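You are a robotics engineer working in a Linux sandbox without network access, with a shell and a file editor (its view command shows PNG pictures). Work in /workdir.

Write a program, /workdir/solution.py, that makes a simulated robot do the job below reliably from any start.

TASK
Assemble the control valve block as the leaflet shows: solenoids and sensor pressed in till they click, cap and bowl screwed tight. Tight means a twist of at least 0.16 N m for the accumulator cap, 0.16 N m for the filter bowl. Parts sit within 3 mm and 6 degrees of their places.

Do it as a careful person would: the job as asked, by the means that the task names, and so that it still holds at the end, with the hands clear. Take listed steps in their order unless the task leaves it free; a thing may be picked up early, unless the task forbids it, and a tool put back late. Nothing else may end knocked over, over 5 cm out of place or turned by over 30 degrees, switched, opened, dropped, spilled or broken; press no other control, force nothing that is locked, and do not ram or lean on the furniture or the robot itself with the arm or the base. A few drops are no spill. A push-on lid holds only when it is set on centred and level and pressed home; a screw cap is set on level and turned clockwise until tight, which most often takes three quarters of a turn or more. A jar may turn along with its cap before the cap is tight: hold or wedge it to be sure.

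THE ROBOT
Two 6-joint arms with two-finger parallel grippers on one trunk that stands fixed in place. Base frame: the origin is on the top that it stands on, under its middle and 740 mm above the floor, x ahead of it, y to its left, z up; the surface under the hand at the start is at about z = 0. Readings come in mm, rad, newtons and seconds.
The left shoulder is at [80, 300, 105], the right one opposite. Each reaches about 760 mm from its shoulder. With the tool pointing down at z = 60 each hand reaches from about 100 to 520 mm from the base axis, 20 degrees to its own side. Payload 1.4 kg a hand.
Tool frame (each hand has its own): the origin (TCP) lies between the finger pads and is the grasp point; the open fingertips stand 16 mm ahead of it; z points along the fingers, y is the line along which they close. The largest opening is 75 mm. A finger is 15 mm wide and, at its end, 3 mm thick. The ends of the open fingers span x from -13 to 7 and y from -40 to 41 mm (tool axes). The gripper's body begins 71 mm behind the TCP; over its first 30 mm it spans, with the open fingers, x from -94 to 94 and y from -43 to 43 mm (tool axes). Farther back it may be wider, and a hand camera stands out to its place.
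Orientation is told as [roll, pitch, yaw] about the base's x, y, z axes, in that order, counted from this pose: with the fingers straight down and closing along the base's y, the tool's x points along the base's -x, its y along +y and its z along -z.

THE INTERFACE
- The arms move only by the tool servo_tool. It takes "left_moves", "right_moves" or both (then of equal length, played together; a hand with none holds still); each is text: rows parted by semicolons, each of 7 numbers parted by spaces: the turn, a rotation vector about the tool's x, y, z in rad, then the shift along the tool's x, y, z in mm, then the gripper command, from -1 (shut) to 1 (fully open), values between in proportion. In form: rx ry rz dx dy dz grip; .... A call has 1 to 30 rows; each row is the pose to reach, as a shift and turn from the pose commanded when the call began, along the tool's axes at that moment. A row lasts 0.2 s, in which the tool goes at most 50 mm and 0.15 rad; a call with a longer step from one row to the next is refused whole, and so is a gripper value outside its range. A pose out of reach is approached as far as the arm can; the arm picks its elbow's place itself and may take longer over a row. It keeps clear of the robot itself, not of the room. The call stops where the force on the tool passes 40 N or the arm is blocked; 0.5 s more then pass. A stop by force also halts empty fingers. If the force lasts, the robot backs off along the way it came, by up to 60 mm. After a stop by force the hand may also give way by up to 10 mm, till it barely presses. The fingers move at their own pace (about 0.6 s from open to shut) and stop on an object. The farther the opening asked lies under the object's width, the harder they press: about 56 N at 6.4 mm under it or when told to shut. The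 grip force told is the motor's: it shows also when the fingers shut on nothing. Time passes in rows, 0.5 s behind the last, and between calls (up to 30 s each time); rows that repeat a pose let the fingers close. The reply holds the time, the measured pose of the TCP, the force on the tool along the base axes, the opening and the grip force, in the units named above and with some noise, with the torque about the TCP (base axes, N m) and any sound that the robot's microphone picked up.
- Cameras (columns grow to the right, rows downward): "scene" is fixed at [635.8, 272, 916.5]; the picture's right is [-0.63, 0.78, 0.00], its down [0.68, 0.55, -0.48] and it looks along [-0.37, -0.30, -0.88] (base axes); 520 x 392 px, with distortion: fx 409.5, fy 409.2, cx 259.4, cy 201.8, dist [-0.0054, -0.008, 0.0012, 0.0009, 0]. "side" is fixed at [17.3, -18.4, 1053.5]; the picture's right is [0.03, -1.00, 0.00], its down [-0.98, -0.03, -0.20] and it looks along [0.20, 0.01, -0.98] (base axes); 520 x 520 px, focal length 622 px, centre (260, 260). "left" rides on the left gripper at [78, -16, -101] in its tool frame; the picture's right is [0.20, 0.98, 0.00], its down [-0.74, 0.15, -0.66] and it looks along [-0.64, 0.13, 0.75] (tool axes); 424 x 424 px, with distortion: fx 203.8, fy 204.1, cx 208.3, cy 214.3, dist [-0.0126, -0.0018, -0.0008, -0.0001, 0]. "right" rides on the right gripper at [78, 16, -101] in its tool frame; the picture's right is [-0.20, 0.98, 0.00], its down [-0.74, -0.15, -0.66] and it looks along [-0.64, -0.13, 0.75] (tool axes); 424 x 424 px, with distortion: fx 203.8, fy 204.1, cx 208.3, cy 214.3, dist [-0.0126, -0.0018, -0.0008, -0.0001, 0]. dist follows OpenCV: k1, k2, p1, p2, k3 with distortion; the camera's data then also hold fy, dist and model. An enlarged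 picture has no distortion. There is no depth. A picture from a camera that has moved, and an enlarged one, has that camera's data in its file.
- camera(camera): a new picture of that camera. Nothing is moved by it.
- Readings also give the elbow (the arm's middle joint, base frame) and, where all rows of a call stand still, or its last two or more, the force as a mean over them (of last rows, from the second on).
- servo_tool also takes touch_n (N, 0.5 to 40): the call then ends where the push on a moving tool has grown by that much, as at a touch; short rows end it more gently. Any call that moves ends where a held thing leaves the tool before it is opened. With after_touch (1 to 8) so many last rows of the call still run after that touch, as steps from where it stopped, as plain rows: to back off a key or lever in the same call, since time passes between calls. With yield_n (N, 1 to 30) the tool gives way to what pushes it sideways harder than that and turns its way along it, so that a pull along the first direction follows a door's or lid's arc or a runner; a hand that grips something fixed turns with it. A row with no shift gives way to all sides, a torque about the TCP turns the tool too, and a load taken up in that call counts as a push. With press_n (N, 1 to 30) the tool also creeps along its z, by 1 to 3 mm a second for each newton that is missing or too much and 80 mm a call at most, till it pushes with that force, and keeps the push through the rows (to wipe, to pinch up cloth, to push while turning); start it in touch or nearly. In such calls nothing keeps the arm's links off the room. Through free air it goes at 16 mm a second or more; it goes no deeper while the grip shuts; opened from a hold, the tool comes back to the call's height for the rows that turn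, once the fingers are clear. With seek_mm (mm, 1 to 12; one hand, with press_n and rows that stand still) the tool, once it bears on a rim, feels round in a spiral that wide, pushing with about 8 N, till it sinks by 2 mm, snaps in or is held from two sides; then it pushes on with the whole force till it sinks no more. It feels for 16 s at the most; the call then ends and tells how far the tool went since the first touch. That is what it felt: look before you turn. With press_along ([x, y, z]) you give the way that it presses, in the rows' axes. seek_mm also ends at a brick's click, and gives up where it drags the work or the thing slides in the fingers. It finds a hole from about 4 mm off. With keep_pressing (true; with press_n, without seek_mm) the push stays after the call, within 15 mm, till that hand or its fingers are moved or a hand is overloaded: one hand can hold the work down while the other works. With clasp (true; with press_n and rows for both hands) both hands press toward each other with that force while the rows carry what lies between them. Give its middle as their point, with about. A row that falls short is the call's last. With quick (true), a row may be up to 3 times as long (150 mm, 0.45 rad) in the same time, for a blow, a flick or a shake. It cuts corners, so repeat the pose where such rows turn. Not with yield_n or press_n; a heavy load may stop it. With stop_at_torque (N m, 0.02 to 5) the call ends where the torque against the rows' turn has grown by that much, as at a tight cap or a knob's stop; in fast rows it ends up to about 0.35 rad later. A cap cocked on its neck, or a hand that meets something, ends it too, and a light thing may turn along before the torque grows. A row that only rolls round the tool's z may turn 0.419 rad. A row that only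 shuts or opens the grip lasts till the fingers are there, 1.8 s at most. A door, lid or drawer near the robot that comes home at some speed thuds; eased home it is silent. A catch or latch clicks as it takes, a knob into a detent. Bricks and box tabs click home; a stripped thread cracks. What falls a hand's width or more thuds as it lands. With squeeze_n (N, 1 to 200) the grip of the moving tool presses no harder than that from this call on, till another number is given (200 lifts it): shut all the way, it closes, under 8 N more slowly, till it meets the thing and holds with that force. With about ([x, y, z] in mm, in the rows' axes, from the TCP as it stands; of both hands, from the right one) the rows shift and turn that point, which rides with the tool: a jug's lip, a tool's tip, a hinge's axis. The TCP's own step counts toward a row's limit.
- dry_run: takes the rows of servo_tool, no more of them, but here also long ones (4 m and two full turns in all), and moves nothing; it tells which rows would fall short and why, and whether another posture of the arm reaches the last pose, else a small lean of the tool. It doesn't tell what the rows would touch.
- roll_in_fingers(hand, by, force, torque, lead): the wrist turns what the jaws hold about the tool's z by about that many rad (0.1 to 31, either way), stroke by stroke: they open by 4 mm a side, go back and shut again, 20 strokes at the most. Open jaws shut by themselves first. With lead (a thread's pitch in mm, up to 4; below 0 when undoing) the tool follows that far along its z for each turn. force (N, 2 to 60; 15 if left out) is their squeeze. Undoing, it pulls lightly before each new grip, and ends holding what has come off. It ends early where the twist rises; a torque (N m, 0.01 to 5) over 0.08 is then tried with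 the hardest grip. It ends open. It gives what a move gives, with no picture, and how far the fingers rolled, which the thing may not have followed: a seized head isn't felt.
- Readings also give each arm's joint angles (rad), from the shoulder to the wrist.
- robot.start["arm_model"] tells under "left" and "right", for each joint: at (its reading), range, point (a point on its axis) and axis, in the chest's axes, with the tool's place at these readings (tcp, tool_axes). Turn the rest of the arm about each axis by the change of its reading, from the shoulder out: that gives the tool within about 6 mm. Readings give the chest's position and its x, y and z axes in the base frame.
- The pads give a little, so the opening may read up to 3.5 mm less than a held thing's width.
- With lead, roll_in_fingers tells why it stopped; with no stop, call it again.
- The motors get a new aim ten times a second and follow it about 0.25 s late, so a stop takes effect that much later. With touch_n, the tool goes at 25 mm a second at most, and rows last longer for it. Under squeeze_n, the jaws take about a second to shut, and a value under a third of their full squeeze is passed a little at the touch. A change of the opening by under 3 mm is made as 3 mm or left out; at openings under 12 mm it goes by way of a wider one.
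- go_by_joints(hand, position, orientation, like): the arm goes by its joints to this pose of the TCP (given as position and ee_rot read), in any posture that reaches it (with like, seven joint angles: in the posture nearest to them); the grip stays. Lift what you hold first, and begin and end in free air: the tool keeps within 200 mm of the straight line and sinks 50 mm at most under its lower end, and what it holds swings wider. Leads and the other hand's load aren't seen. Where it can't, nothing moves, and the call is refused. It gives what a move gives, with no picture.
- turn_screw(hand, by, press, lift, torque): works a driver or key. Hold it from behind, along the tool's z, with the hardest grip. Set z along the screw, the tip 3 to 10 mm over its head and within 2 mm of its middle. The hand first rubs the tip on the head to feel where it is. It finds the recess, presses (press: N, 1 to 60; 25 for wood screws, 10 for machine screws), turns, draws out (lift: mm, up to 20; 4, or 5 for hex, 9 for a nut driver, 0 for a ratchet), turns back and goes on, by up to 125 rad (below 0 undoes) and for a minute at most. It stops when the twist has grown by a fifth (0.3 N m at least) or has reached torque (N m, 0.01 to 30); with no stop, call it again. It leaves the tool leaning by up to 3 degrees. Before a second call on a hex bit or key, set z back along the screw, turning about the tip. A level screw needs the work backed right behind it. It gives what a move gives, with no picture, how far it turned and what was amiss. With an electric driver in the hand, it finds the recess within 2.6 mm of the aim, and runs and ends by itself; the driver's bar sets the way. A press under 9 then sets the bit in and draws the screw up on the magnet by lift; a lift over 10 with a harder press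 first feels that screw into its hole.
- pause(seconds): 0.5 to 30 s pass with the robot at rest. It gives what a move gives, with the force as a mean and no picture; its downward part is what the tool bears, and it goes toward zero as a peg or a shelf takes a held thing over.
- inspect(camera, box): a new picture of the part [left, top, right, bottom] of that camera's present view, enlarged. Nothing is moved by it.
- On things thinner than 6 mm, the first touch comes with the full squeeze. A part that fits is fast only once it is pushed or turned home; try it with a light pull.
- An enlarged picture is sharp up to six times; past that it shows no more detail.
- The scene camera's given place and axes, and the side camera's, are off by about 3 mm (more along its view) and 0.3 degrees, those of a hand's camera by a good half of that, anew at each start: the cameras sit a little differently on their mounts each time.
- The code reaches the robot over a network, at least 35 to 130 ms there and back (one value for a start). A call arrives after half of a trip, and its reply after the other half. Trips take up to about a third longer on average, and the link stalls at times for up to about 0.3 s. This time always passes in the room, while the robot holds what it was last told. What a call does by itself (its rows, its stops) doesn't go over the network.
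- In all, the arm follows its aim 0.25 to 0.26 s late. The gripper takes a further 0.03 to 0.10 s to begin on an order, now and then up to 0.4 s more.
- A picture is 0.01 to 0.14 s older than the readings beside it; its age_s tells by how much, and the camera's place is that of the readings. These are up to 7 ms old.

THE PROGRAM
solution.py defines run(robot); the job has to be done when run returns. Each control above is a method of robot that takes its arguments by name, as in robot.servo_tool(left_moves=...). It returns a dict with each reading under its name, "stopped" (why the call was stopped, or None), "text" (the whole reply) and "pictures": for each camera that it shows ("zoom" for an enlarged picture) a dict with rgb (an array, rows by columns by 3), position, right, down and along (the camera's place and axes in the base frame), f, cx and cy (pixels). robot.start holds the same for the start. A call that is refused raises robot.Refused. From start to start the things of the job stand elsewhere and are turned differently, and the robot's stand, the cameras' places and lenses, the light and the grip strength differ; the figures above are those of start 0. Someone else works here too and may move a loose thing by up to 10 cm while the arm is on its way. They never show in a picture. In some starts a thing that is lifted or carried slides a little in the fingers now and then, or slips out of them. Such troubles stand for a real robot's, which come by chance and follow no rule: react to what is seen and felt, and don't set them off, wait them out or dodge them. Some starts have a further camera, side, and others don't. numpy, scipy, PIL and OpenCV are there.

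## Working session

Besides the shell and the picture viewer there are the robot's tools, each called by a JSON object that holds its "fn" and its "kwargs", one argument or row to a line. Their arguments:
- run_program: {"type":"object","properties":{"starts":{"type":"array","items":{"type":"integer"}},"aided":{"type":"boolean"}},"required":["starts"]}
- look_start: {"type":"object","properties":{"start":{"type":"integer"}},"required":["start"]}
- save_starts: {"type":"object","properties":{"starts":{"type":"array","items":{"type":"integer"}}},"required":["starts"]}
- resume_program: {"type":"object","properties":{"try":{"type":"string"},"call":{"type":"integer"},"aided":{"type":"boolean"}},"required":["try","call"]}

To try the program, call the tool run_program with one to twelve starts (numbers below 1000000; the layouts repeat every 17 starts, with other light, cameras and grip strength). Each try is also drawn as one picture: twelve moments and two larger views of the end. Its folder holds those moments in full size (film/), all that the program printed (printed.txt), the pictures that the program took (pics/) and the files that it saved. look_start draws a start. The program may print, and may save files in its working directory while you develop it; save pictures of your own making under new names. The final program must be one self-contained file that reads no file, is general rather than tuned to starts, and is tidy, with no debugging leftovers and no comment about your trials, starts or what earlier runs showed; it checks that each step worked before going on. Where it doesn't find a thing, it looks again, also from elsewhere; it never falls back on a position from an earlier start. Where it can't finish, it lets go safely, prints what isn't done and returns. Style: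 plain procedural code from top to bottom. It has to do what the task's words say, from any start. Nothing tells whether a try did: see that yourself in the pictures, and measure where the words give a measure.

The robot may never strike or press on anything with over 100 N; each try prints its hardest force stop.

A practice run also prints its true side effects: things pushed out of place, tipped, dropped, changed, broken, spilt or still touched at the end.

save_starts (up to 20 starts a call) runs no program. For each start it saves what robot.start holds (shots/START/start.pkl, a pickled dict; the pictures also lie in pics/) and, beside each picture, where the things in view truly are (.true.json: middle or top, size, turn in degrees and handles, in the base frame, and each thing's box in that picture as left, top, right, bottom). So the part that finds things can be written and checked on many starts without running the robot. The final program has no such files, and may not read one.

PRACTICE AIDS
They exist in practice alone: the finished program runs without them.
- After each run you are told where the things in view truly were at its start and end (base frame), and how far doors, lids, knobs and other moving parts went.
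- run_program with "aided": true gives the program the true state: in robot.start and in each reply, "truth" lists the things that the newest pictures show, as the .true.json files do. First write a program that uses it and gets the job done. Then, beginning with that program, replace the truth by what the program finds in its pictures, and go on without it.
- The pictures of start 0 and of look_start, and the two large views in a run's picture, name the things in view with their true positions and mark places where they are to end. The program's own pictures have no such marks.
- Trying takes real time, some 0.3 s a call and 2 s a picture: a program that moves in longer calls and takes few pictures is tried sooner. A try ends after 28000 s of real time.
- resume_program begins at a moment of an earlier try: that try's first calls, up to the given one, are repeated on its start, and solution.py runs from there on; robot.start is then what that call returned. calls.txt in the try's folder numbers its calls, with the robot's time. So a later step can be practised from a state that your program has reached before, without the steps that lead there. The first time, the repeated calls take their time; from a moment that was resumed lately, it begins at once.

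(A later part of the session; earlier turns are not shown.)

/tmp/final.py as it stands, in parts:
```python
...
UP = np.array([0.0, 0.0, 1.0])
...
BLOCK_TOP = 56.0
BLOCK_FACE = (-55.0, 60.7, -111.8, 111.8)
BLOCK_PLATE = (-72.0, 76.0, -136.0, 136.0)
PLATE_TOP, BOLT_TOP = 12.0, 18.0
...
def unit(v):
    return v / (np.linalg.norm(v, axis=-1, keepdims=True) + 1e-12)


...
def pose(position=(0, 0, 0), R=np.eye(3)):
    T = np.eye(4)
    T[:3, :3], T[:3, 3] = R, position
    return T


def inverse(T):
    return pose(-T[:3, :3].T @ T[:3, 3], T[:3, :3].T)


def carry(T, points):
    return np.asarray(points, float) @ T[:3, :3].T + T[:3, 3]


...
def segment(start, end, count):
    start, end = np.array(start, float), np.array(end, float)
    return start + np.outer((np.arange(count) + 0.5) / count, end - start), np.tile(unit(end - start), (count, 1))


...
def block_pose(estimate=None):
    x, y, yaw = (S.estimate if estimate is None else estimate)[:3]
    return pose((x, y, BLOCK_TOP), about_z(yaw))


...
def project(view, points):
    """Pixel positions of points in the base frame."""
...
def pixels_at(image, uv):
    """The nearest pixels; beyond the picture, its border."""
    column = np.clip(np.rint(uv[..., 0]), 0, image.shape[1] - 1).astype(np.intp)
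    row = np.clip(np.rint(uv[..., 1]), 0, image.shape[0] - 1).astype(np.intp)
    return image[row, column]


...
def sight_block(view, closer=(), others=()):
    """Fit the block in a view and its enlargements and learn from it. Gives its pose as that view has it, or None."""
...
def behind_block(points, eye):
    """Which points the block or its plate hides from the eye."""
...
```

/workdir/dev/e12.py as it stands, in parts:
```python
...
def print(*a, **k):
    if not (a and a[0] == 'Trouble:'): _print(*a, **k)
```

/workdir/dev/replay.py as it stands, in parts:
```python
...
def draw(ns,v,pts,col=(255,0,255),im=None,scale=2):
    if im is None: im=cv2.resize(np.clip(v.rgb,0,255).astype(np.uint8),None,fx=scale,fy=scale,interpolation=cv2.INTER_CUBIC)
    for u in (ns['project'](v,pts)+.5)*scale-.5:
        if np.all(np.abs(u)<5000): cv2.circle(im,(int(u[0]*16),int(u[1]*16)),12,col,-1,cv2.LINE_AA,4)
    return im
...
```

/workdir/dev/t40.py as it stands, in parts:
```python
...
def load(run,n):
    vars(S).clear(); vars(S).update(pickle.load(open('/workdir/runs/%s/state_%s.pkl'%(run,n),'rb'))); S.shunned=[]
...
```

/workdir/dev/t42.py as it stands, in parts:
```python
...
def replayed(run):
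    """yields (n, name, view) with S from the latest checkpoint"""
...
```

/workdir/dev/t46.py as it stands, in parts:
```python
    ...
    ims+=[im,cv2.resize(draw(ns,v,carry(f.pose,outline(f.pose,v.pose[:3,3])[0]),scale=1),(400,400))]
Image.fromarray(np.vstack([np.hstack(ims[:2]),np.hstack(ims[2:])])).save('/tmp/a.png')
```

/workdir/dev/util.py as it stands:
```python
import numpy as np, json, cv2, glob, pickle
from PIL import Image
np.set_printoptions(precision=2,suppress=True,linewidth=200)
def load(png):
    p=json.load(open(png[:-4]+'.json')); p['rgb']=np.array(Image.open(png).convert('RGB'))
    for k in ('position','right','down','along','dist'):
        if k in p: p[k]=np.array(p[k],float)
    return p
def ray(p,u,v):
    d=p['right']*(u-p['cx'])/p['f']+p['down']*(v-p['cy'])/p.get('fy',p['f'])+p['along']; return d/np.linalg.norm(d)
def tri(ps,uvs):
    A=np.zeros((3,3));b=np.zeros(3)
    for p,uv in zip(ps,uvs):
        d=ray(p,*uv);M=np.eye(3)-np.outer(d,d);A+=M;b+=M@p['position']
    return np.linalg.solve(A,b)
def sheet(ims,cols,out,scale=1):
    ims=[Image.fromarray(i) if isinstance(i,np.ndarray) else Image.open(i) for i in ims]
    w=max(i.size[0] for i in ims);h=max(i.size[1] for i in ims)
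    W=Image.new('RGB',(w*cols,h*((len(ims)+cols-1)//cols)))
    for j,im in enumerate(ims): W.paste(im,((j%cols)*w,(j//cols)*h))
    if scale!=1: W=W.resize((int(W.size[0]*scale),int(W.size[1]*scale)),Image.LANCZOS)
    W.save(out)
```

```bash
cd /workdir/dev; python3 - <<'EOF'
import pickle,numpy as np,glob,collections
np.set_printoptions(precision=2,suppress=True)
o=collections.defaultdict(list)
for f in glob.glob('/tmp/tones_*.pkl'):
    for k,v in pickle.load(open(f,'rb')).items(): o[k]+=v
for k in sorted(o):
    a=np.array(o[k]); print(k,len(a),np.median(a,0),(np.percentile(a,84,0)-np.percentile(a,16,0))/2)
EOF
grep " cap " /tmp/o1.txt /tmp/o2.txt; grep -h "measure cap" ../runs/03[67]*/notes.txt | awk '{print}' | head -60
```

```text
('blue', 'lying', 'end') 50 [-1.35 -0.53  0.95] [0.26 0.12 0.12]
('blue', 'lying', 'side') 669 [-0.87 -0.52  0.98] [0.53 0.22 0.25]
('brass', 'lying', 'end') 33 [-0.84  0.21 -0.66] [0.18 0.07 0.27]
('brass', 'lying', 'side') 1129 [-0.74  0.28 -0.83] [0.42 0.07 0.26]
('dark', 'inverted', 'end') 28 [-2.15  0.08 -0.01] [0.59 0.03 0.03]
('dark', 'inverted', 'side') 44 [-1.49  0.01  0.04] [0.16 0.02 0.03]
('dark', 'lying', 'end') 275 [-1.77  0.03  0.01] [0.46 0.03 0.03]
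('dark', 'lying', 'side') 834 [-1.34  0.06  0.01] [0.49 0.03 0.04]
('green', 'lying', 'end') 32 [-1.45 -0.87 -0.14] [0.33 0.24 0.05]
('green', 'lying', 'side') 436 [-0.87 -0.96 -0.13] [0.37 0.32 0.05]
('olive', 'lying', 'side') 475 [-0.41  0.22 -0.74] [0.32 0.05 0.16]
('orange', 'lying', 'side') 312 [-0.32  0.46 -1.26] [0.25 0.08 0.15]
('red', 'lying', 'end') 26 [-1.    0.77 -0.38] [0.64 0.56 0.33]
('red', 'lying', 'side') 1162 [-0.7   1.25 -0.72] [0.35 0.28 0.18]
('steel', 'lying', 'end') 124 [-0.55 -0.01  0.01] [0.21 0.01 0.01]
('steel', 'lying', 'side') 286 [-0.19  0.07 -0.01] [0.39 0.03 0.03]
('white', 'lying', 'end') 223 [-0.3   0.08 -0.08] [0.28 0.02 0.02]
('white', 'lying', 'side') 1423 [ 0.18  0.09 -0.06] [0.47 0.02 0.03]
('yellow', 'lying', 'end') 53 [-0.96  0.27 -1.74] [0.23 0.04 0.54]
('yellow', 'lying', 'side') 955 [-0.43  0.25 -1.2 ] [0.43 0.08 0.52]
90 measure cap moved [-0.21 -0.64  1.32] at [146.29 279.51  15.32] [-0. -0.  1.] share 0.96 181
96 measure cap moved [-0.73  0.29  0.17] at [147.06 279.8   15.49] [-0. -0.  1.] share 0.96 199
100 measure cap moved [-0.42  0.01 -0.55] at [148.14 279.81  14.94] [-0.   -0.01  1.  ] share 0.88 183
123 measure cap moved [ 2.92  0.81 -0.41] at [218.42 265.7   13.59] [-0.  0.  1.] share 0.45 87
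124 measure cap moved [ 3.87  1.03 -0.66] at [217.87 265.92  13.34] [ 0. -0.  1.] share 0.36 69
127 measure cap moved [ 1.89  0.96 -0.41] at [211.39 267.35  19.09] [-0.97 -0.23 -0.  ] share 0.26 49
128 measure cap moved [ 0.12  0.11 -0.25] at [217.12 265.    13.75] [0. 0. 1.] share 0.40 76
131 measure cap moved [-0.82  0.44  0.95] at [211.68 266.84  20.45] [ 1.    0.03 -0.  ] share 0.42 65
132 measure cap moved [-2.5   1.24 -0.1 ] at [211.5  266.13  13.9 ] [ 0. -0.  1.] share 0.31 63
135 measure cap moved [ 2.06  2.69 -1.12] at [217.56 267.58  18.38] [-0.37 -0.93 -0.  ] share 0.46 74
136 measure cap moved [ 3.04  0.43 -0.21] at [217.04 265.18  13.79] [0. 0. 1.] share 0.31 58
158 measure cap moved [-0.22  3.09 -0.25] at [213.78 -29.17  13.75] [ 0. -0.  1.] share 0.17 32
162 measure cap moved [ 0.42  0.37 -1.38] at [215.92 269.61  18.12] [-0.46  0.89  0.  ] share 0.40 65
163 measure cap moved [ 3.64  0.86 -0.12] at [217.64 265.58  13.88] [0. 0. 1.] share 0.45 86
166 measure cap moved [ 0.03  2.93 -0.15] at [311.53  78.67  31.35] [-0.02 -1.   -0.  ] share 0.46 79
170 measure cap moved [1.73 2.62 0.55] at [206.73 -31.14  14.55] [-0.  0.  1.] share 0.17 29
211 measure cap moved [-0.75 -3.22  0.82] at [ 268.75 -181.12   32.32] [ 0.03 -1.   -0.  ] share 0.42 74
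214 measure cap moved [ 0.56  3.   -0.77] at [ 316.56 -180.9    30.73] [ 0.11 -0.99  0.  ] share 0.40 72
217 measure cap moved [-0.08 -0.44  0.03] at [ 294.92 -185.84   31.53] [-0.04 -1.   -0.  ] share 0.38 67
222 measure cap moved [0.37 2.83 2.18] at [ 299.49 -181.04   28.79] [ 0.12 -0.94 -0.33] share 0.29 46
237 measure cap moved [-0.01  0.31 -0.68] at [ 288.99 -183.73   30.82] [-0.09  1.    0.  ] share 0.31 55
242 measure cap moved [-0.1   0.29 -0.09] at [ 289.41 -182.17   19.41] [0.01 0.98 0.2 ] share 0.52 91
247 measure cap moved [ 0.07  0.12 -0.58] at [ 281.09 -180.18   12.63] [0.   0.94 0.33] share 0.56 69
161 measure cap moved [ 0.34 -0.11  1.91] at [ 76.34 -97.5   15.91] [ 0. -0.  1.] share 0.93 187
166 measure cap moved [-0.18 -0.33 -0.55] at [ 76.16 -96.33  15.36] [-0.   -0.01  1.  ] share 0.97 188
170 measure cap moved [ 0.21  0.22 -0.55] at [ 76.37 -96.11  14.81] [-0. -0.  1.] share 0.95 176
108 measure cap moved [0.49 0.11 1.17] at [130.49  73.58  15.17] [-0.  0.  1.] share 0.95 190
114 measure cap moved [-0.5  -0.09 -0.09] at [129.99  70.49  15.08] [-0. -0.  1.] share 0.84 163
118 measure cap moved [ 0.7  -0.14 -0.23] at [130.68  70.35  14.85] [ 0. -0.  1.] share 0.91 169
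145 measure cap moved [ 1.57  2.15 -0.68] at [269.57 -17.47  30.82] [-0.16 -0.99  0.  ] share 0.15 26
148 measure cap moved [ 1.02  1.95 -0.14] at [284.02 -14.66  31.36] [-0.1 -1.  -0. ] share 0.15 26
152 measure cap moved [-1.32  0.16 -0.09] at [ 235.18 -191.96   31.41] [ 0.98 -0.22  0.  ] share 0.16 17
157 measure cap moved [ 1.26  0.05 -0.34] at [ 233.03 -185.32   18.71] [0.92 0.01 0.39] share 0.40 51
170 measure cap moved [2.05 2.92 0.23] at [ 306.05 -270.26   31.73] [ 0.01 -1.   -0.01] share 0.47 65
173 measure cap moved [-0.03  0.65 -0.08] at [ 285.97 -272.52   31.42] [ 0.   -1.   -0.01] share 0.49 85
178 measure cap moved [-1.    3.3  -0.28] at [ 279.14 -269.81   18.84] [-0.01  1.    0.01] share 0.63 36
183 measure cap moved [0.44 2.34 0.13] at [ 271.62 -270.59   13.04] [-0.  1.  0.] share 0.58 72
98 measure cap moved [-0.42  0.7   1.43] at [372.58 286.13  15.43] [-0.  0.  1.] share 0.92 185
103 measure cap moved [ 0.59 -0.39 -0.84] at [373.17 285.74  14.58] [-0.01  0.    1.  ] share 0.87 169
107 measure cap moved [ 0.4  -1.14 -0.93] at [373.57 286.1   13.65] [-0.01  0.    1.  ] share 0.90 154
133 measure cap moved [-1.62 -0.08  1.48] at [375.88 139.61  15.48] [-0.  0.  1.] share 0.92 185
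138 measure cap moved [ 0.13 -0.58 -0.85] at [376.   139.03  14.62] [-0.01  0.    1.  ] share 0.96 186
142 measure cap moved [ 0.53 -0.51 -0.38] at [376.54 138.52  14.24] [-0.01  0.    1.  ] share 0.95 176
112 measure cap moved [-1.97 -0.09  2.21] at [444.53 356.07  16.21] [-0. -0.  1.] share 0.79 157
117 measure cap moved [ 0.65  0.24 -0.79] at [445.18 354.81  15.42] [-0.01 -0.    1.  ] share 0.86 167
121 measure cap moved [ 0.47 -0.4  -0.62] at [445.64 355.91  14.8 ] [-0.01 -0.    1.  ] share 0.95 176
113 measure cap moved [-0.08 -0.1   1.71] at [438.92  44.71  15.71] [-0.  0.  1.] share 0.92 186
118 measure cap moved [ 0.35 -0.35 -0.44] at [440.76  45.85  15.27] [-0.    0.01  1.  ] share 0.96 177
122 measure cap moved [-0.07 -1.86 -1.1 ] at [440.69  45.5   14.17] [-0.    0.01  1.  ] share 0.97 122
145 measure cap moved [-0.77  1.15  1.93] at [436.73  45.87  15.93] [-0.  0.  1.] share 0.94 188
150 measure cap moved [ 0.35 -0.37 -0.35] at [437.09  45.5   15.58] [-0.    0.01  1.  ] share 0.93 182
155 measure cap moved [ 0.41 -1.92 -1.01] at [437.5   46.58  14.57] [-0.  0.  1.] share 0.99 186
138 measure cap moved [-0.41 -0.19  2.06] at [467.09 150.53  16.06] [-0.01  0.    1.  ] share 0.88 176
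143 measure cap moved [ 0.51 -0.45 -0.42] at [467.6  150.08  15.64] [-0.01  0.    1.  ] share 0.92 181
147 measure cap moved [ 0.76  1.54 -0.65] at [468.37 151.62  14.99] [-0.01  0.    1.  ] share 0.95 176
171 measure cap moved [ 0.73 -0.1  -1.38] at [256.73 269.11  24.62] [0. 0. 1.] share 0.33 55
174 measure cap moved [-1.65  0.52 -0.15] at [249.85 224.73  31.35] [ 1.    0.02 -0.  ] share 0.40 42
177 measure cap moved [ 0.1  -0.86 -0.7 ] at [250.1  244.35  30.8 ] [ 0.99 -0.13  0.  ] share 0.41 48
180 measure cap moved [-3.05  1.16 -0.26] at [257.45 240.37  69.74] [-0.  0.  1.] share 0.23 46
203 measure cap moved [-2.38  0.49  4.16] at [499.62 200.68  18.16] [-0. -0.  1.] share 0.63 128
```

```bash
cd /workdir/dev; grep -n "=====\|TROUBLE\|DROP\|FAILED\|search\|candidate\|measure bowl\|like bowl" ../runs/037_start0/notes.txt | sed -n '/DROP bowl/,/FAILED/p' | cut -c1-170 | head -70; grep -n "TROUBLE\|DROP\|FAILED\|search\|candidate\|measure cap\|like cap\|other" ../runs/037_start14/notes.txt | sed -n '/DROP cap/,/FAILED/p' | cut -c1-170 | head -50
```

```text
121:199 DROP bowl from about [363.85  38.84 153.44]
122:200 TROUBLE the bowl slipped out of the fingers 
124:219 search bowl [358.46   1.02 142.67] 135 6
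125:219    candidate bowl merit 0.31 [325.    69.61  34.5 ] [-0. -1.  0.]
127:222 measure bowl moved [-0.84 -0.45 -0.13] at [336.16  75.16  34.37] [-0. -1.  0.] share 0.34 least 0.26 73 reversed 0.33
131:222    candidate bowl merit 0.27 [334.    80.65  42.85] [ 0.25 -0.89  0.39]
132:223 measure bowl moved [-0.5  -3.77  1.31] at [333.5   76.88  44.16] [ 0.1  -0.92  0.39] share 0.20 least 0.14 33 reversed 0.25
136:223    candidate bowl merit 0.26 [318.    80.65  42.85] [ 0.25 -0.89  0.39]
137:224 measure bowl moved [-0.14 -3.93  1.02] at [317.86  76.72  43.87] [ 0.12 -0.91  0.39] share 0.16 least 0.10 27 reversed 0.23
141:224    candidate bowl merit 0.21 [322.    90.65  42.85] [ 0.05  0.92 -0.39]
142:225 measure bowl moved [ 0.3   0.29 -0.09] at [322.3   90.93  42.76] [-0.02  0.92 -0.39] share 0.16 least 0.09 30 reversed 0.15
149:225    candidate bowl merit 0.28 [298.    69.61  34.5 ] [-0. -1.  0.]
151:228 measure bowl moved [-0.33 -0.06  0.04] at [305.17  72.55  34.54] [-0.01 -1.   -0.01] share 0.24 least 0.09 52 reversed 0.20
155:228    candidate bowl merit 0.28 [312.    80.64  42.85] [ 0.25 -0.89  0.39]
156:229 measure bowl moved [ 0.22 -2.59  1.67] at [312.22  78.06  44.52] [ 0.26 -0.88  0.38] share 0.13 least 0.09 37 reversed 0.27
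159:229    candidate bowl merit 0.28 [286.    80.64  42.85] [ 0.25 -0.89  0.39]
160:230 measure bowl moved [-0.66 -3.26  2.01] at [285.34  77.39  44.86] [ 0.12 -0.91  0.39] share 0.21 least 0.10 37 reversed 0.24
164:230    candidate bowl merit 0.25 [286.    78.64  42.85] [-0.15  0.91 -0.39]
165:231 measure bowl moved [-0.47 -0.54  1.  ] at [285.53  78.1   43.85] [ 0.01  0.92 -0.39] share 0.28 least 0.10 49 reversed 0.18
168:231    candidate bowl merit 0.28 [280.    66.61  34.5 ] [-0. -1.  0.]
169:231    candidate bowl merit 0.27 [340.    66.61  34.5 ] [-0. -1.  0.]
170:231    candidate bowl merit 0.25 [334.    69.61  34.5 ] [0. 1. 0.]
171:231    candidate bowl merit 0.23 [316.    69.61  34.5 ] [0. 1. 0.]
172:231    candidate bowl merit 0.22 [298.    69.61  34.5 ] [0. 1. 0.]
173:231    candidate bowl merit 0.20 [274.    69.61  34.5 ] [0. 1. 0.]
175:234 measure bowl moved [-0.04 -0.16  0.27] at [278.46  73.95  34.77] [ 0.18  0.98 -0.  ] share 0.22 least 0.16 40 reversed 0.23
178:234    candidate bowl merit 0.32 [286.    80.64  42.85] [ 0.25 -0.89  0.39]
179:235 measure bowl moved [-0.76 -2.61  2.07] at [285.24  78.03  44.92] [ 0.27 -0.88  0.4 ] share 0.20 least 0.07 57 reversed 0.23
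183:235    candidate bowl merit 0.30 [270.    80.64  42.85] [ 0.25 -0.89  0.39]
184:236 measure bowl moved [-0.14 -0.52  0.96] at [269.86  80.12  43.8 ] [ 0.39 -0.83  0.39] share 0.21 least 0.16 60 reversed 0.28
189:236    candidate bowl merit 0.26 [288.    78.64  42.85] [-0.15  0.91 -0.39]
190:237 measure bowl moved [-0.21 -2.21  1.86] at [287.79  76.43  44.71] [-0.03  0.92 -0.39] share 0.28 least 0.08 49 reversed 0.21
193:237    candidate bowl merit 0.19 [355.    69.61  34.5 ] [-0. -1.  0.]
195:240 measure bowl moved [ 0.03 -0.42 -0.26] at [358.03  73.69  34.24] [ 0.01 -1.   -0.  ] share 0.38 least 0.26 92 reversed 0.40
197:240    candidate bowl merit 0.39 [354.    82.63  42.85] [ 0.05 -0.92  0.39]
198:241 measure bowl moved [ 1.52 -1.39  3.16] at [355.52  81.24  46.01] [ 0.01 -0.9   0.43] share 0.66 least 0.34 188 reversed 0.46
200:241    candidate bowl merit 0.38 [336.    84.63  42.85] [ 0.05 -0.92  0.39]
201:242 measure bowl moved [-0.26 -0.52  0.89] at [335.74  84.11  43.74] [ 0.   -0.91  0.41] share 0.52 least 0.04 153 reversed 0.33
204:242    candidate bowl merit 0.29 [334.    82.63  42.85] [-0.15  0.91 -0.39]
205:243 measure bowl moved [ 0.97  2.08 -0.97] at [334.97  84.71  41.88] [-0.08  0.92 -0.39] share 0.32 least 0.09 72 reversed 0.54
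207:262 search bowl [358.46   1.02 142.67] 240 9
208:262    candidate bowl merit 0.26 [280.    69.61  34.5 ] [-0. -1.  0.]
209:262    candidate bowl merit 0.24 [328.    69.61  34.5 ] [-0. -1.  0.]
210:262    candidate bowl merit 0.23 [301.    69.61  34.5 ] [-0. -1.  0.]
211:262    candidate bowl merit 0.21 [343.    66.61  34.5 ] [-0. -1.  0.]
212:262    candidate bowl merit 0.20 [280.    69.61  34.5 ] [0.2  0.98 0.  ]
213:262    candidate bowl merit 0.19 [328.    69.61  34.5 ] [0. 1. 0.]
214:262    candidate bowl merit 0.17 [301.    69.61  34.5 ] [0. 1. 0.]
215:262    candidate bowl merit 0.17 [343.    66.61  34.5 ] [0. 1. 0.]
216:262    candidate bowl merit 0.17 [265.    66.61  34.5 ] [-0. -1.  0.]
217:262    candidate bowl merit 0.16 [265.    72.61  34.5 ] [1. 0. 0.]
218:262    candidate bowl merit 0.15 [ 328.   -158.39   34.5 ] [0.2  0.98 0.  ]
220:265 measure bowl moved [-0.83  0.24  0.22] at [ 337.67 -158.15   34.72] [ 0.15  0.99 -0.  ] share 0.50 least 0.43 104 reversed 0.49
223:265    candidate bowl merit 0.22 [ 324.   -165.44   34.5 ] [-0.2   0.98  0.  ]
224:266 measure bowl moved [-0.04  3.04 -0.57] at [ 323.96 -162.4    33.93] [-0.    1.    0.01] share 0.51 least 0.43 108 reversed 0.48
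226:266    candidate bowl merit 0.22 [ 304.   -163.44   34.5 ] [-0. -1.  0.]
227:267 measure bowl moved [ 0.18 -0.14  0.04] at [ 304.18 -163.58   34.54] [ 0.01 -1.   -0.01] share 0.50 least 0.46 86 reversed 0.52
229:267    candidate bowl merit 0.21 [ 328.   -163.44   34.5 ] [-0. -1.  0.]
230:268 measure bowl moved [-0.27 -0.11  0.3 ] at [ 327.73 -163.54   34.8 ] [ 0.01 -1.   -0.  ] share 0.47 least 0.38 81 reversed 0.49
234:268    candidate bowl merit 0.14 [ 304.   -158.39   34.5 ] [0.2  0.98 0.  ]
236:271 measure bowl moved [-0.17  0.33  0.62] at [ 315.83 -158.06   35.12] [ 0.18  0.98 -0.  ] share 0.51 least 0.44 107 reversed 0.56
238:271    candidate bowl merit 0.23 [ 282.   -163.42   34.5 ] [0. 1. 0.]
239:272 measure bowl moved [-0.47  2.84  0.22] at [ 281.53 -160.58   34.72] [-0.09  1.   -0.  ] share 0.54 least 0.49 114 reversed 0.45
242:272    candidate bowl merit 0.23 [ 324.   -165.42   34.5 ] [-0.2   0.98  0.  ]
243:273 measure bowl moved [ 0.13  2.61 -0.04] at [ 324.13 -162.81   34.46] [0.01 1.   0.  ] share 0.51 least 0.47 109 reversed 0.46
247:273    like bowl 0.47 0.06
248:275 ===== bowl right [0.28 0.07 2.1  0.97 1.57 1.84] 7.0 lean -1.41 [1, (array([145.  ,  79.58,   0.  ]), np.float64(-1.1102230246251565e-15))]
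252:281 TROUBLE the fingers missed the bowl 
254:286 measure bowl moved [-0.26  0.71  0.34] at [ 319.19 -162.78   33.4 ] [0.06 0.98 0.17] share 0.52 least 0.48 120 reversed 0.58
258:286    like bowl 0.65 0.05
1556:896 DROP cap from about [342.31  31.81 125.04]
1557:897 TROUBLE the cap slipped out of the fingers 
1559:915 search cap [342.37  23.98 108.75] 135 6
1560:915    candidate cap merit 0.16 [313.    76.63  31.5 ] [-0. -1.  0.]
1562:919 measure cap moved [-0.66  0.08  0.58] at [310.84  79.71  32.08] [ 0. -1.  0.] share 0.36 least 0.34 83 reversed 0.31
1563:919    other [310.93  80.93  32.38] [-0.1  -0.98  0.17] share 0.34 least 0.32 80
1564:919    candidate cap merit 0.20 [290.    85.63  35.41] [ 0.25 -0.89  0.39]
1565:920 measure cap moved [ 1.02 -2.94  0.61] at [291.02  82.68  36.02] [ 0.19 -0.9   0.38] share 0.32 least 0.20 76 reversed 0.37
1566:920    other [286.29  89.06  47.74] [-0.01  0.95 -0.32] share 0.43 least 0.24 76
1567:920    other [283.58  91.5   53.79] [ 0.    0.94 -0.33] share 0.54 least 0.15 95
1568:920    other [280.57  93.9   60.61] [ 0.    0.94 -0.33] share 0.55 least 0.18 96
1569:920    candidate cap merit 0.19 [306.    85.63  35.41] [ 0.25 -0.89  0.39]
1570:921 measure cap moved [ 0.34 -0.36 -0.05] at [306.34  85.27  35.36] [ 0.19 -0.9   0.39] share 0.40 least 0.29 96 reversed 0.32
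1571:921    other [309.74  82.11  28.66] [ 0.16 -0.91  0.39] share 0.46 least 0.33 109
1572:921    other [309.41  83.1   30.32] [ 0.    0.94 -0.33] share 0.65 least 0.29 114
1573:921    other [311.62  81.71  26.43] [ 0.    0.94 -0.33] share 0.68 least 0.36 120
1574:921    other [311.26  81.96  27.11] [ 0.    0.94 -0.33] share 0.68 least 0.42 119
1575:921    candidate cap merit 0.18 [296.    85.63  35.41] [-0.15  0.91 -0.39]
1576:922 measure cap moved [-0.04  0.2  -0.33] at [295.96  85.83  35.09] [ 0.03  0.92 -0.39] share 0.39 least 0.30 57 reversed 0.29
1577:922    other [300.78  80.88  23.7 ] [-0.   -0.94  0.33] share 0.63 least 0.20 151
1578:922    other [296.08  84.81  34.85] [-0.   -0.94  0.33] share 0.64 least 0.26 153
1579:922    candidate cap merit 0.16 [286.    76.63  31.5 ] [-0. -1.  0.]
1581:925 measure cap moved [ 0.67 -0.76 -0.4 ] at [279.17  78.87  31.1 ] [-0.22 -0.98  0.  ] share 0.31 least 0.28 72 reversed 0.30
1582:925    other [273.42  85.25  43.65] [-0.07 -0.98  0.17] share 0.33 least 0.30 78
1583:925    candidate cap merit 0.17 [268.    85.63  35.41] [ 0.25 -0.89  0.39]
1584:926 measure cap moved [ 0.18 -0.46 -0.02] at [268.18  85.17  35.39] [ 0.15 -0.91  0.39] share 0.37 least 0.25 87 reversed 0.37
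1585:926    other [268.9   85.18  35.41] [ 0.01  0.94 -0.34] share 0.58 least 0.18 103
1586:926    other [270.9   82.99  29.43] [ 0.01  0.94 -0.34] share 0.60 least 0.24 106
1587:926    candidate cap merit 0.16 [296.    81.63  35.41] [ 0.05 -0.92  0.39]
1588:927 measure cap moved [ 0.28  2.12 -1.56] at [296.28  83.75  33.85] [ 0.12 -0.91  0.39] share 0.43 least 0.30 103 reversed 0.46
1589:927    other [296.53  84.56  34.19] [-0.01 -0.94  0.34] share 0.65 least 0.31 155
1590:927    other [296.5   84.58  34.23] [-0.01 -0.94  0.34] share 0.64 least 0.27 153
1591:927    candidate cap merit 0.16 [272.    85.63  35.41] [-0.15  0.91 -0.39]
1592:928 measure cap moved [ 0.04 -0.18 -0.06] at [272.04  85.45  35.36] [-0.2   0.9  -0.39] share 0.38 least 0.26 67 reversed 0.41
1593:928    other [271.59  85.02  35.12] [-0.01 -0.94  0.34] share 0.66 least 0.34 156
1594:928    other [271.59  85.02  35.11] [-0.01 -0.94  0.34] share 0.66 least 0.34 156
1595:928    candidate cap merit 0.15 [331.    76.63  31.5 ] [-0. -1.  0.]
1596:928    candidate cap merit 0.13 [301.    76.63  31.5 ] [0. 1. 0.]
1597:928    candidate cap merit 0.13 [322.    76.63  31.5 ] [0. 1. 0.]
1598:928    candidate cap merit 0.13 [268.    76.63  31.5 ] [-0. -1.  0.]
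1599:928    candidate cap merit 0.13 [340.    76.63  31.5 ] [0. 1. 0.]
1601:931 measure cap moved [-0.17  0.18  0.07] at [329.33  85.8   31.57] [0.01 1.   0.  ] share 0.27 least 0.22 48 reversed 0.27
1602:931    other [330.6   84.76  29.92] [-0.01  0.96 -0.28] share 0.46 least 0.29 82
1603:931    other [330.5   86.26  30.21] [ 0.    0.91 -0.41] share 0.65 least 0.32 156
1604:931    other [330.56  86.2   30.08] [ 0.    0.91 -0.41] share 0.66 least 0.33 158
1605:931    candidate cap merit 0.15 [322.    85.64  23.41] [ 0.05  0.92 -0.39]
1606:932 measure cap moved [ 1.45 -2.49 -0.56] at [323.45  83.14  22.86] [ 0.    0.92 -0.4 ] share 0.42 least 0.23 61 reversed 0.47
1607:932    other [317.74  85.09  38.78] [-0.   -0.96  0.29] share 0.67 least 0.34 158
1608:932    other [317.53  85.26  39.34] [-0.   -0.96  0.29] share 0.65 least 0.31 155
1609:932    candidate cap merit 0.14 [322.    85.64  23.41] [ 0.05 -0.92  0.39]
```

```bash
cd /workdir/dev; grep -n "def draw" -A14 replay.py util.py | head -40; cat > t49.py <<'EOF'
from t42 import *
ims=[]
run=sys.argv[1]; want=[int(x) for x in sys.argv[2:]]
for n,name,v in replayed(run):
    if n>max(want): break
    if name=='camera': whole=v
    if n in want:
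        sight_block(whole,[] if v is whole else [v])
        P=[]
        for (x0,x1,y0,y1),z in ((BLOCK_FACE,0),(BLOCK_FACE,PLATE_TOP-BLOCK_TOP),(BLOCK_PLATE,PLATE_TOP-BLOCK_TOP),(BLOCK_PLATE,-BLOCK_TOP)):
            c=carry(block_pose(),[(x0,y0,z),(x1,y0,z),(x1,y1,z),(x0,y1,z)])
            P+=[segment(a,b,30)[0] for a,b in zip(c,np.roll(c,1,0))]
        P=np.vstack(P); P=P[~behind_block(P+UP,v.pose[:3,3])]
        v.rgb=np.clip(v.rgb*1.5,0,255)
        ims.append(cv2.resize(draw(ns,v,P,scale=2),(640,640)))
sheet(ims,2,'/tmp/a.png',1)
EOF
python3 t49.py 037_start0 239 241 264 273
```

```text
replay.py:42:def draw(ns,v,pts,col=(255,0,255),im=None,scale=2):
replay.py-43-    if im is None: im=cv2.resize(np.clip(v.rgb,0,255).astype(np.uint8),None,fx=scale,fy=scale,interpolation=cv2.INTER_CUBIC)
replay.py-44-    for u in (ns['project'](v,pts)+.5)*scale-.5:
replay.py-45-        if np.all(np.abs(u)<5000): cv2.circle(im,(int(u[0]*16),int(u[1]*16)),12,col,-1,cv2.LINE_AA,4)
replay.py-46-    return im
replay.py-47-KIND={'accumulator piston':'piston','accumulator cap':'cap','filter cartridge':'cartridge','filter bowl':'bowl','pressure sensor':'sensor','shift solenoid':'solenoid',
replay.py-48- 'green valve spool':'green','red valve spool':'red','blue valve spool':'blue','yellow valve spool':'yellow'}
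replay.py-49-def true_parts(ns,truth):
replay.py-50-    out=[]
replay.py-51-    for t in truth:
replay.py-52-        if t['name'] in KIND:
replay.py-53-            k=KIND[t['name']]; c=np.array(t['centre'],float)
replay.py-54-            out.append((k,np.r_[c[:2],4. if k in('red','yellow') else 0.]))
replay.py-55-    return out
replay.py-56-def calibrate(ns,views):
```

View /tmp/a.png

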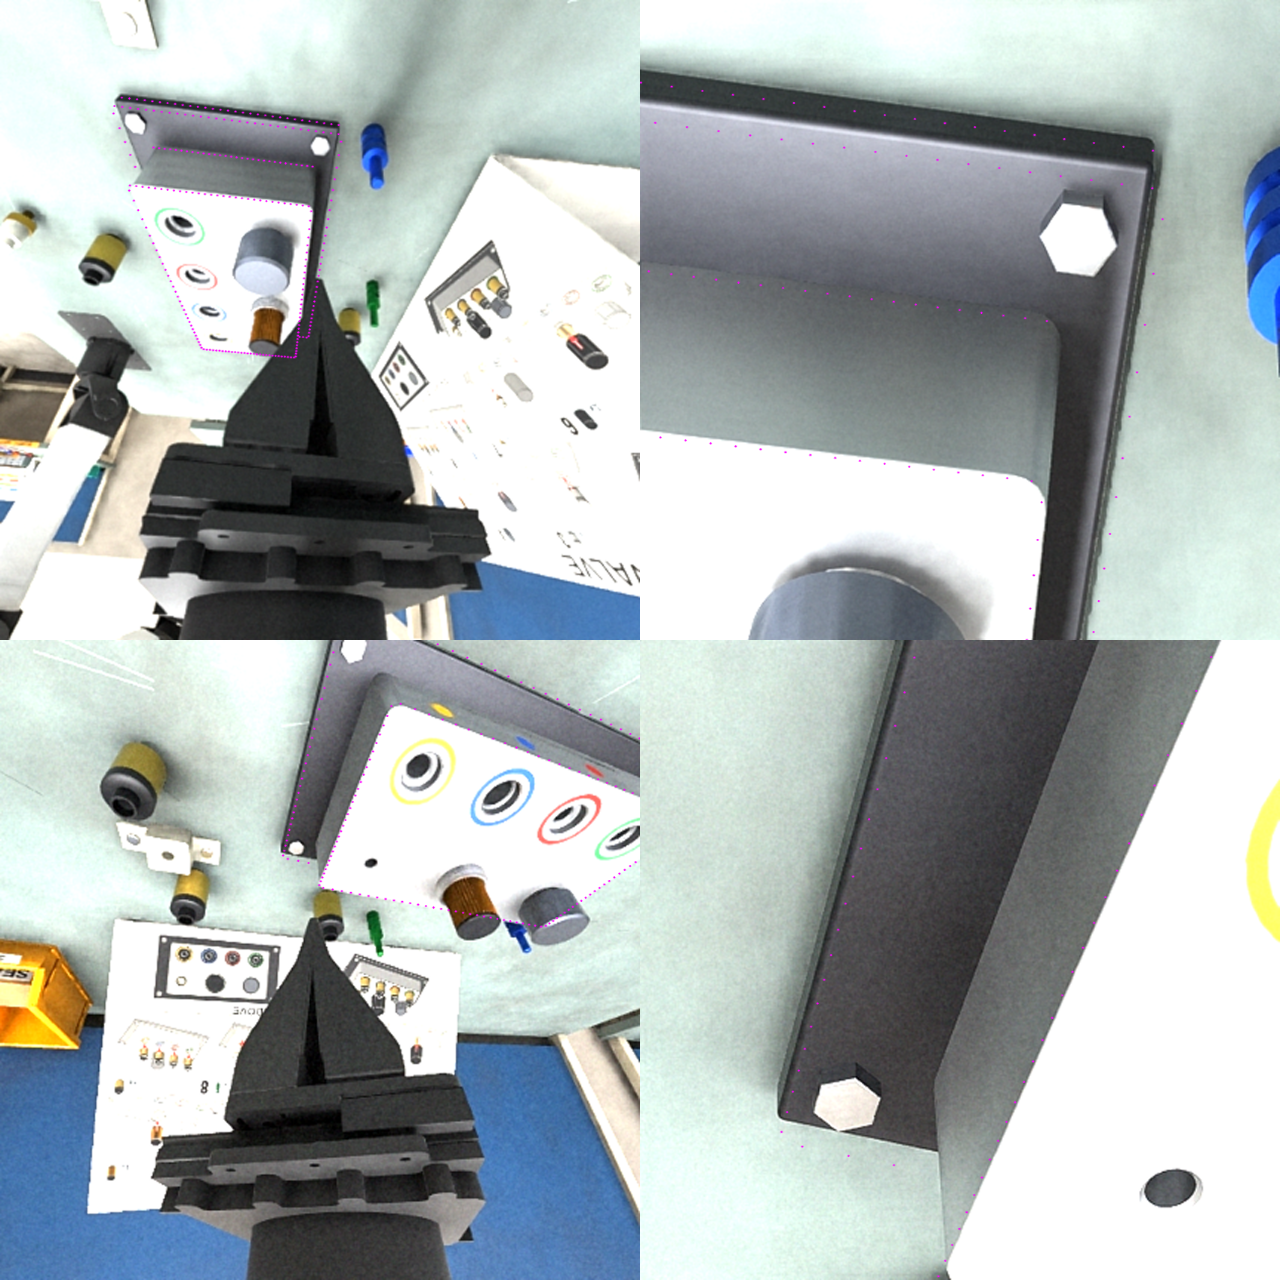

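```bash
cd /workdir/dev; cat > t50.py <<'EOF'
from t42 import *
from scipy.optimize import minimize
V=[]
for run,hi in (('037_start0',300),('037_start14',60),('037_start6',60)):
  for n,name,v in replayed(run):
    if n>hi: break
    if name=='camera':
        whole=v; B=sight_block(v) if n>50 or True else None
        if B is not None and n>8: V.append((v,B,cv2.GaussianBlur(np.log(v.rgb.mean(2)+20),(0,0),.7)))
print(len(V))
import scipy.ndimage as nd
def score(x0,x1,y0,y1,z,side):
    tot=0;cnt=0
    for v,B,im in V:
        c=carry(B,[(x0,y0,z),(x1,y0,z),(x1,y1,z),(x0,y1,z)]); a,b=c[side],c[(side+1)%4]
        P,t=segment(a,b,40); out=np.cross(t,UP); eye=v.pose[:3,3]
        face=(eye-P[0])@out[0]>0
        if face!=(z<-50): continue
        if np.linalg.norm(P.mean(0)-eye)>330: continue
        u=project(v,P); ok=pixels_at(v.free,u)>0
        back=inverse(B); s,w=carry(back,eye),carry(back,P)-carry(back,eye)+1e-9
        f=BLOCK_FACE; A,Bb=(np.array([f[0]-3,f[2]-3,-99])-s)/w,(np.array([f[1]+3,f[3]+3,3])-s)/w
        ok&=~(np.minimum(A,Bb).max(-1)<np.maximum(A,Bb).min(-1))
        d=unit(project(v,P+out*.1)-u); al=unit(project(v,P+t*.1)-u); d=unit(d-(d*al).sum(1)[:,None]*al)
        g=nd.map_coordinates(im,(u+d*.7).T[::-1],order=1)-nd.map_coordinates(im,(u-d*.7).T[::-1],order=1)
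        tot+=(g*ok).sum(); cnt+=ok.sum()
    return tot/(cnt+1e-9),cnt
base=list(BLOCK_PLATE)
for side,idx in ((0,2),(1,1),(2,3),(3,0)):
    R=[]
    for d in np.arange(-7,7.1,.5):
        p=list(base); p[idx]+=d; R.append((score(*p,-56,side),p[idx]))
    print('foot',side,max(R))
    R=[]
    for d in np.arange(-7,7.1,1):
      for z in (-48,-47,-46,-45,-44):
        p=list(base); p[idx]+=d; R.append((score(*p,z,side),p[idx],z+56))
    print('top',side,sorted(R)[::-1][:3])
EOF
timeout 500 python3 t50.py; grep -n "PLATE" ../src/*.py
```

```text
63
foot 0 ((np.float64(0.4048552533927463), np.int64(229)), np.float64(-137.5))
top 0 [((np.float64(0.31660200478282324), np.int64(345)), np.float64(-138.0), 9), ((np.float64(0.29204938577966294), np.int64(344)), np.float64(-138.0), 8), ((np.float64(0.2874730206909693), np.int64(345)), np.float64(-138.0), 10)]
foot 1 ((0.0, 0), np.float64(83.0))
top 1 [((np.float64(0.34490178546470873), np.int64(211)), np.float64(73.0), 9), ((np.float64(0.33948748258456923), np.int64(211)), np.float64(73.0), 10), ((np.float64(0.31572088828301864), np.int64(208)), np.float64(73.0), 8)]
foot 2 ((np.float64(0.3286014236561658), np.int64(655)), np.float64(137.5))
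top 2 [((np.float64(0.29172926935404825), np.int64(116)), np.float64(138.0), 9), ((np.float64(0.2608869215999446), np.int64(119)), np.float64(139.0), 8), ((np.float64(0.2535521943668926), np.int64(118)), np.float64(137.0), 11)]
foot 3 ((np.float64(0.31195221836945464), np.int64(686)), np.float64(-70.5))
top 3 [((np.float64(0.31542710751074926), np.int64(414)), np.float64(-71.0), 9), ((np.float64(0.31359063484742716), np.int64(414)), np.float64(-71.0), 8), ((np.float64(0.31166120995545377), np.int64(413)), np.float64(-71.0), 10)]
../src/a_base.py:56:BLOCK_PLATE = (-72.0, 76.0, -136.0, 136.0)
../src/a_base.py:57:PLATE_TOP, BOLT_TOP = 12.0, 18.0
../src/b_pics2.py:104:    for (x0, x1, y0, y1), top in ((BLOCK_FACE, 0), (BLOCK_PLATE, PLATE_TOP - BLOCK_TOP)):
../src/b_pics2.py:245:    for (x0, x1, y0, y1), top in ((BLOCK_PLATE, PLATE_TOP), (BLOCK_FACE, BLOCK_TOP)):
../src/d_plan.py:40:    boxes = [(local, BLOCK_FACE, 0), (local, BLOCK_PLATE, BOLT_TOP - BLOCK_TOP),
```

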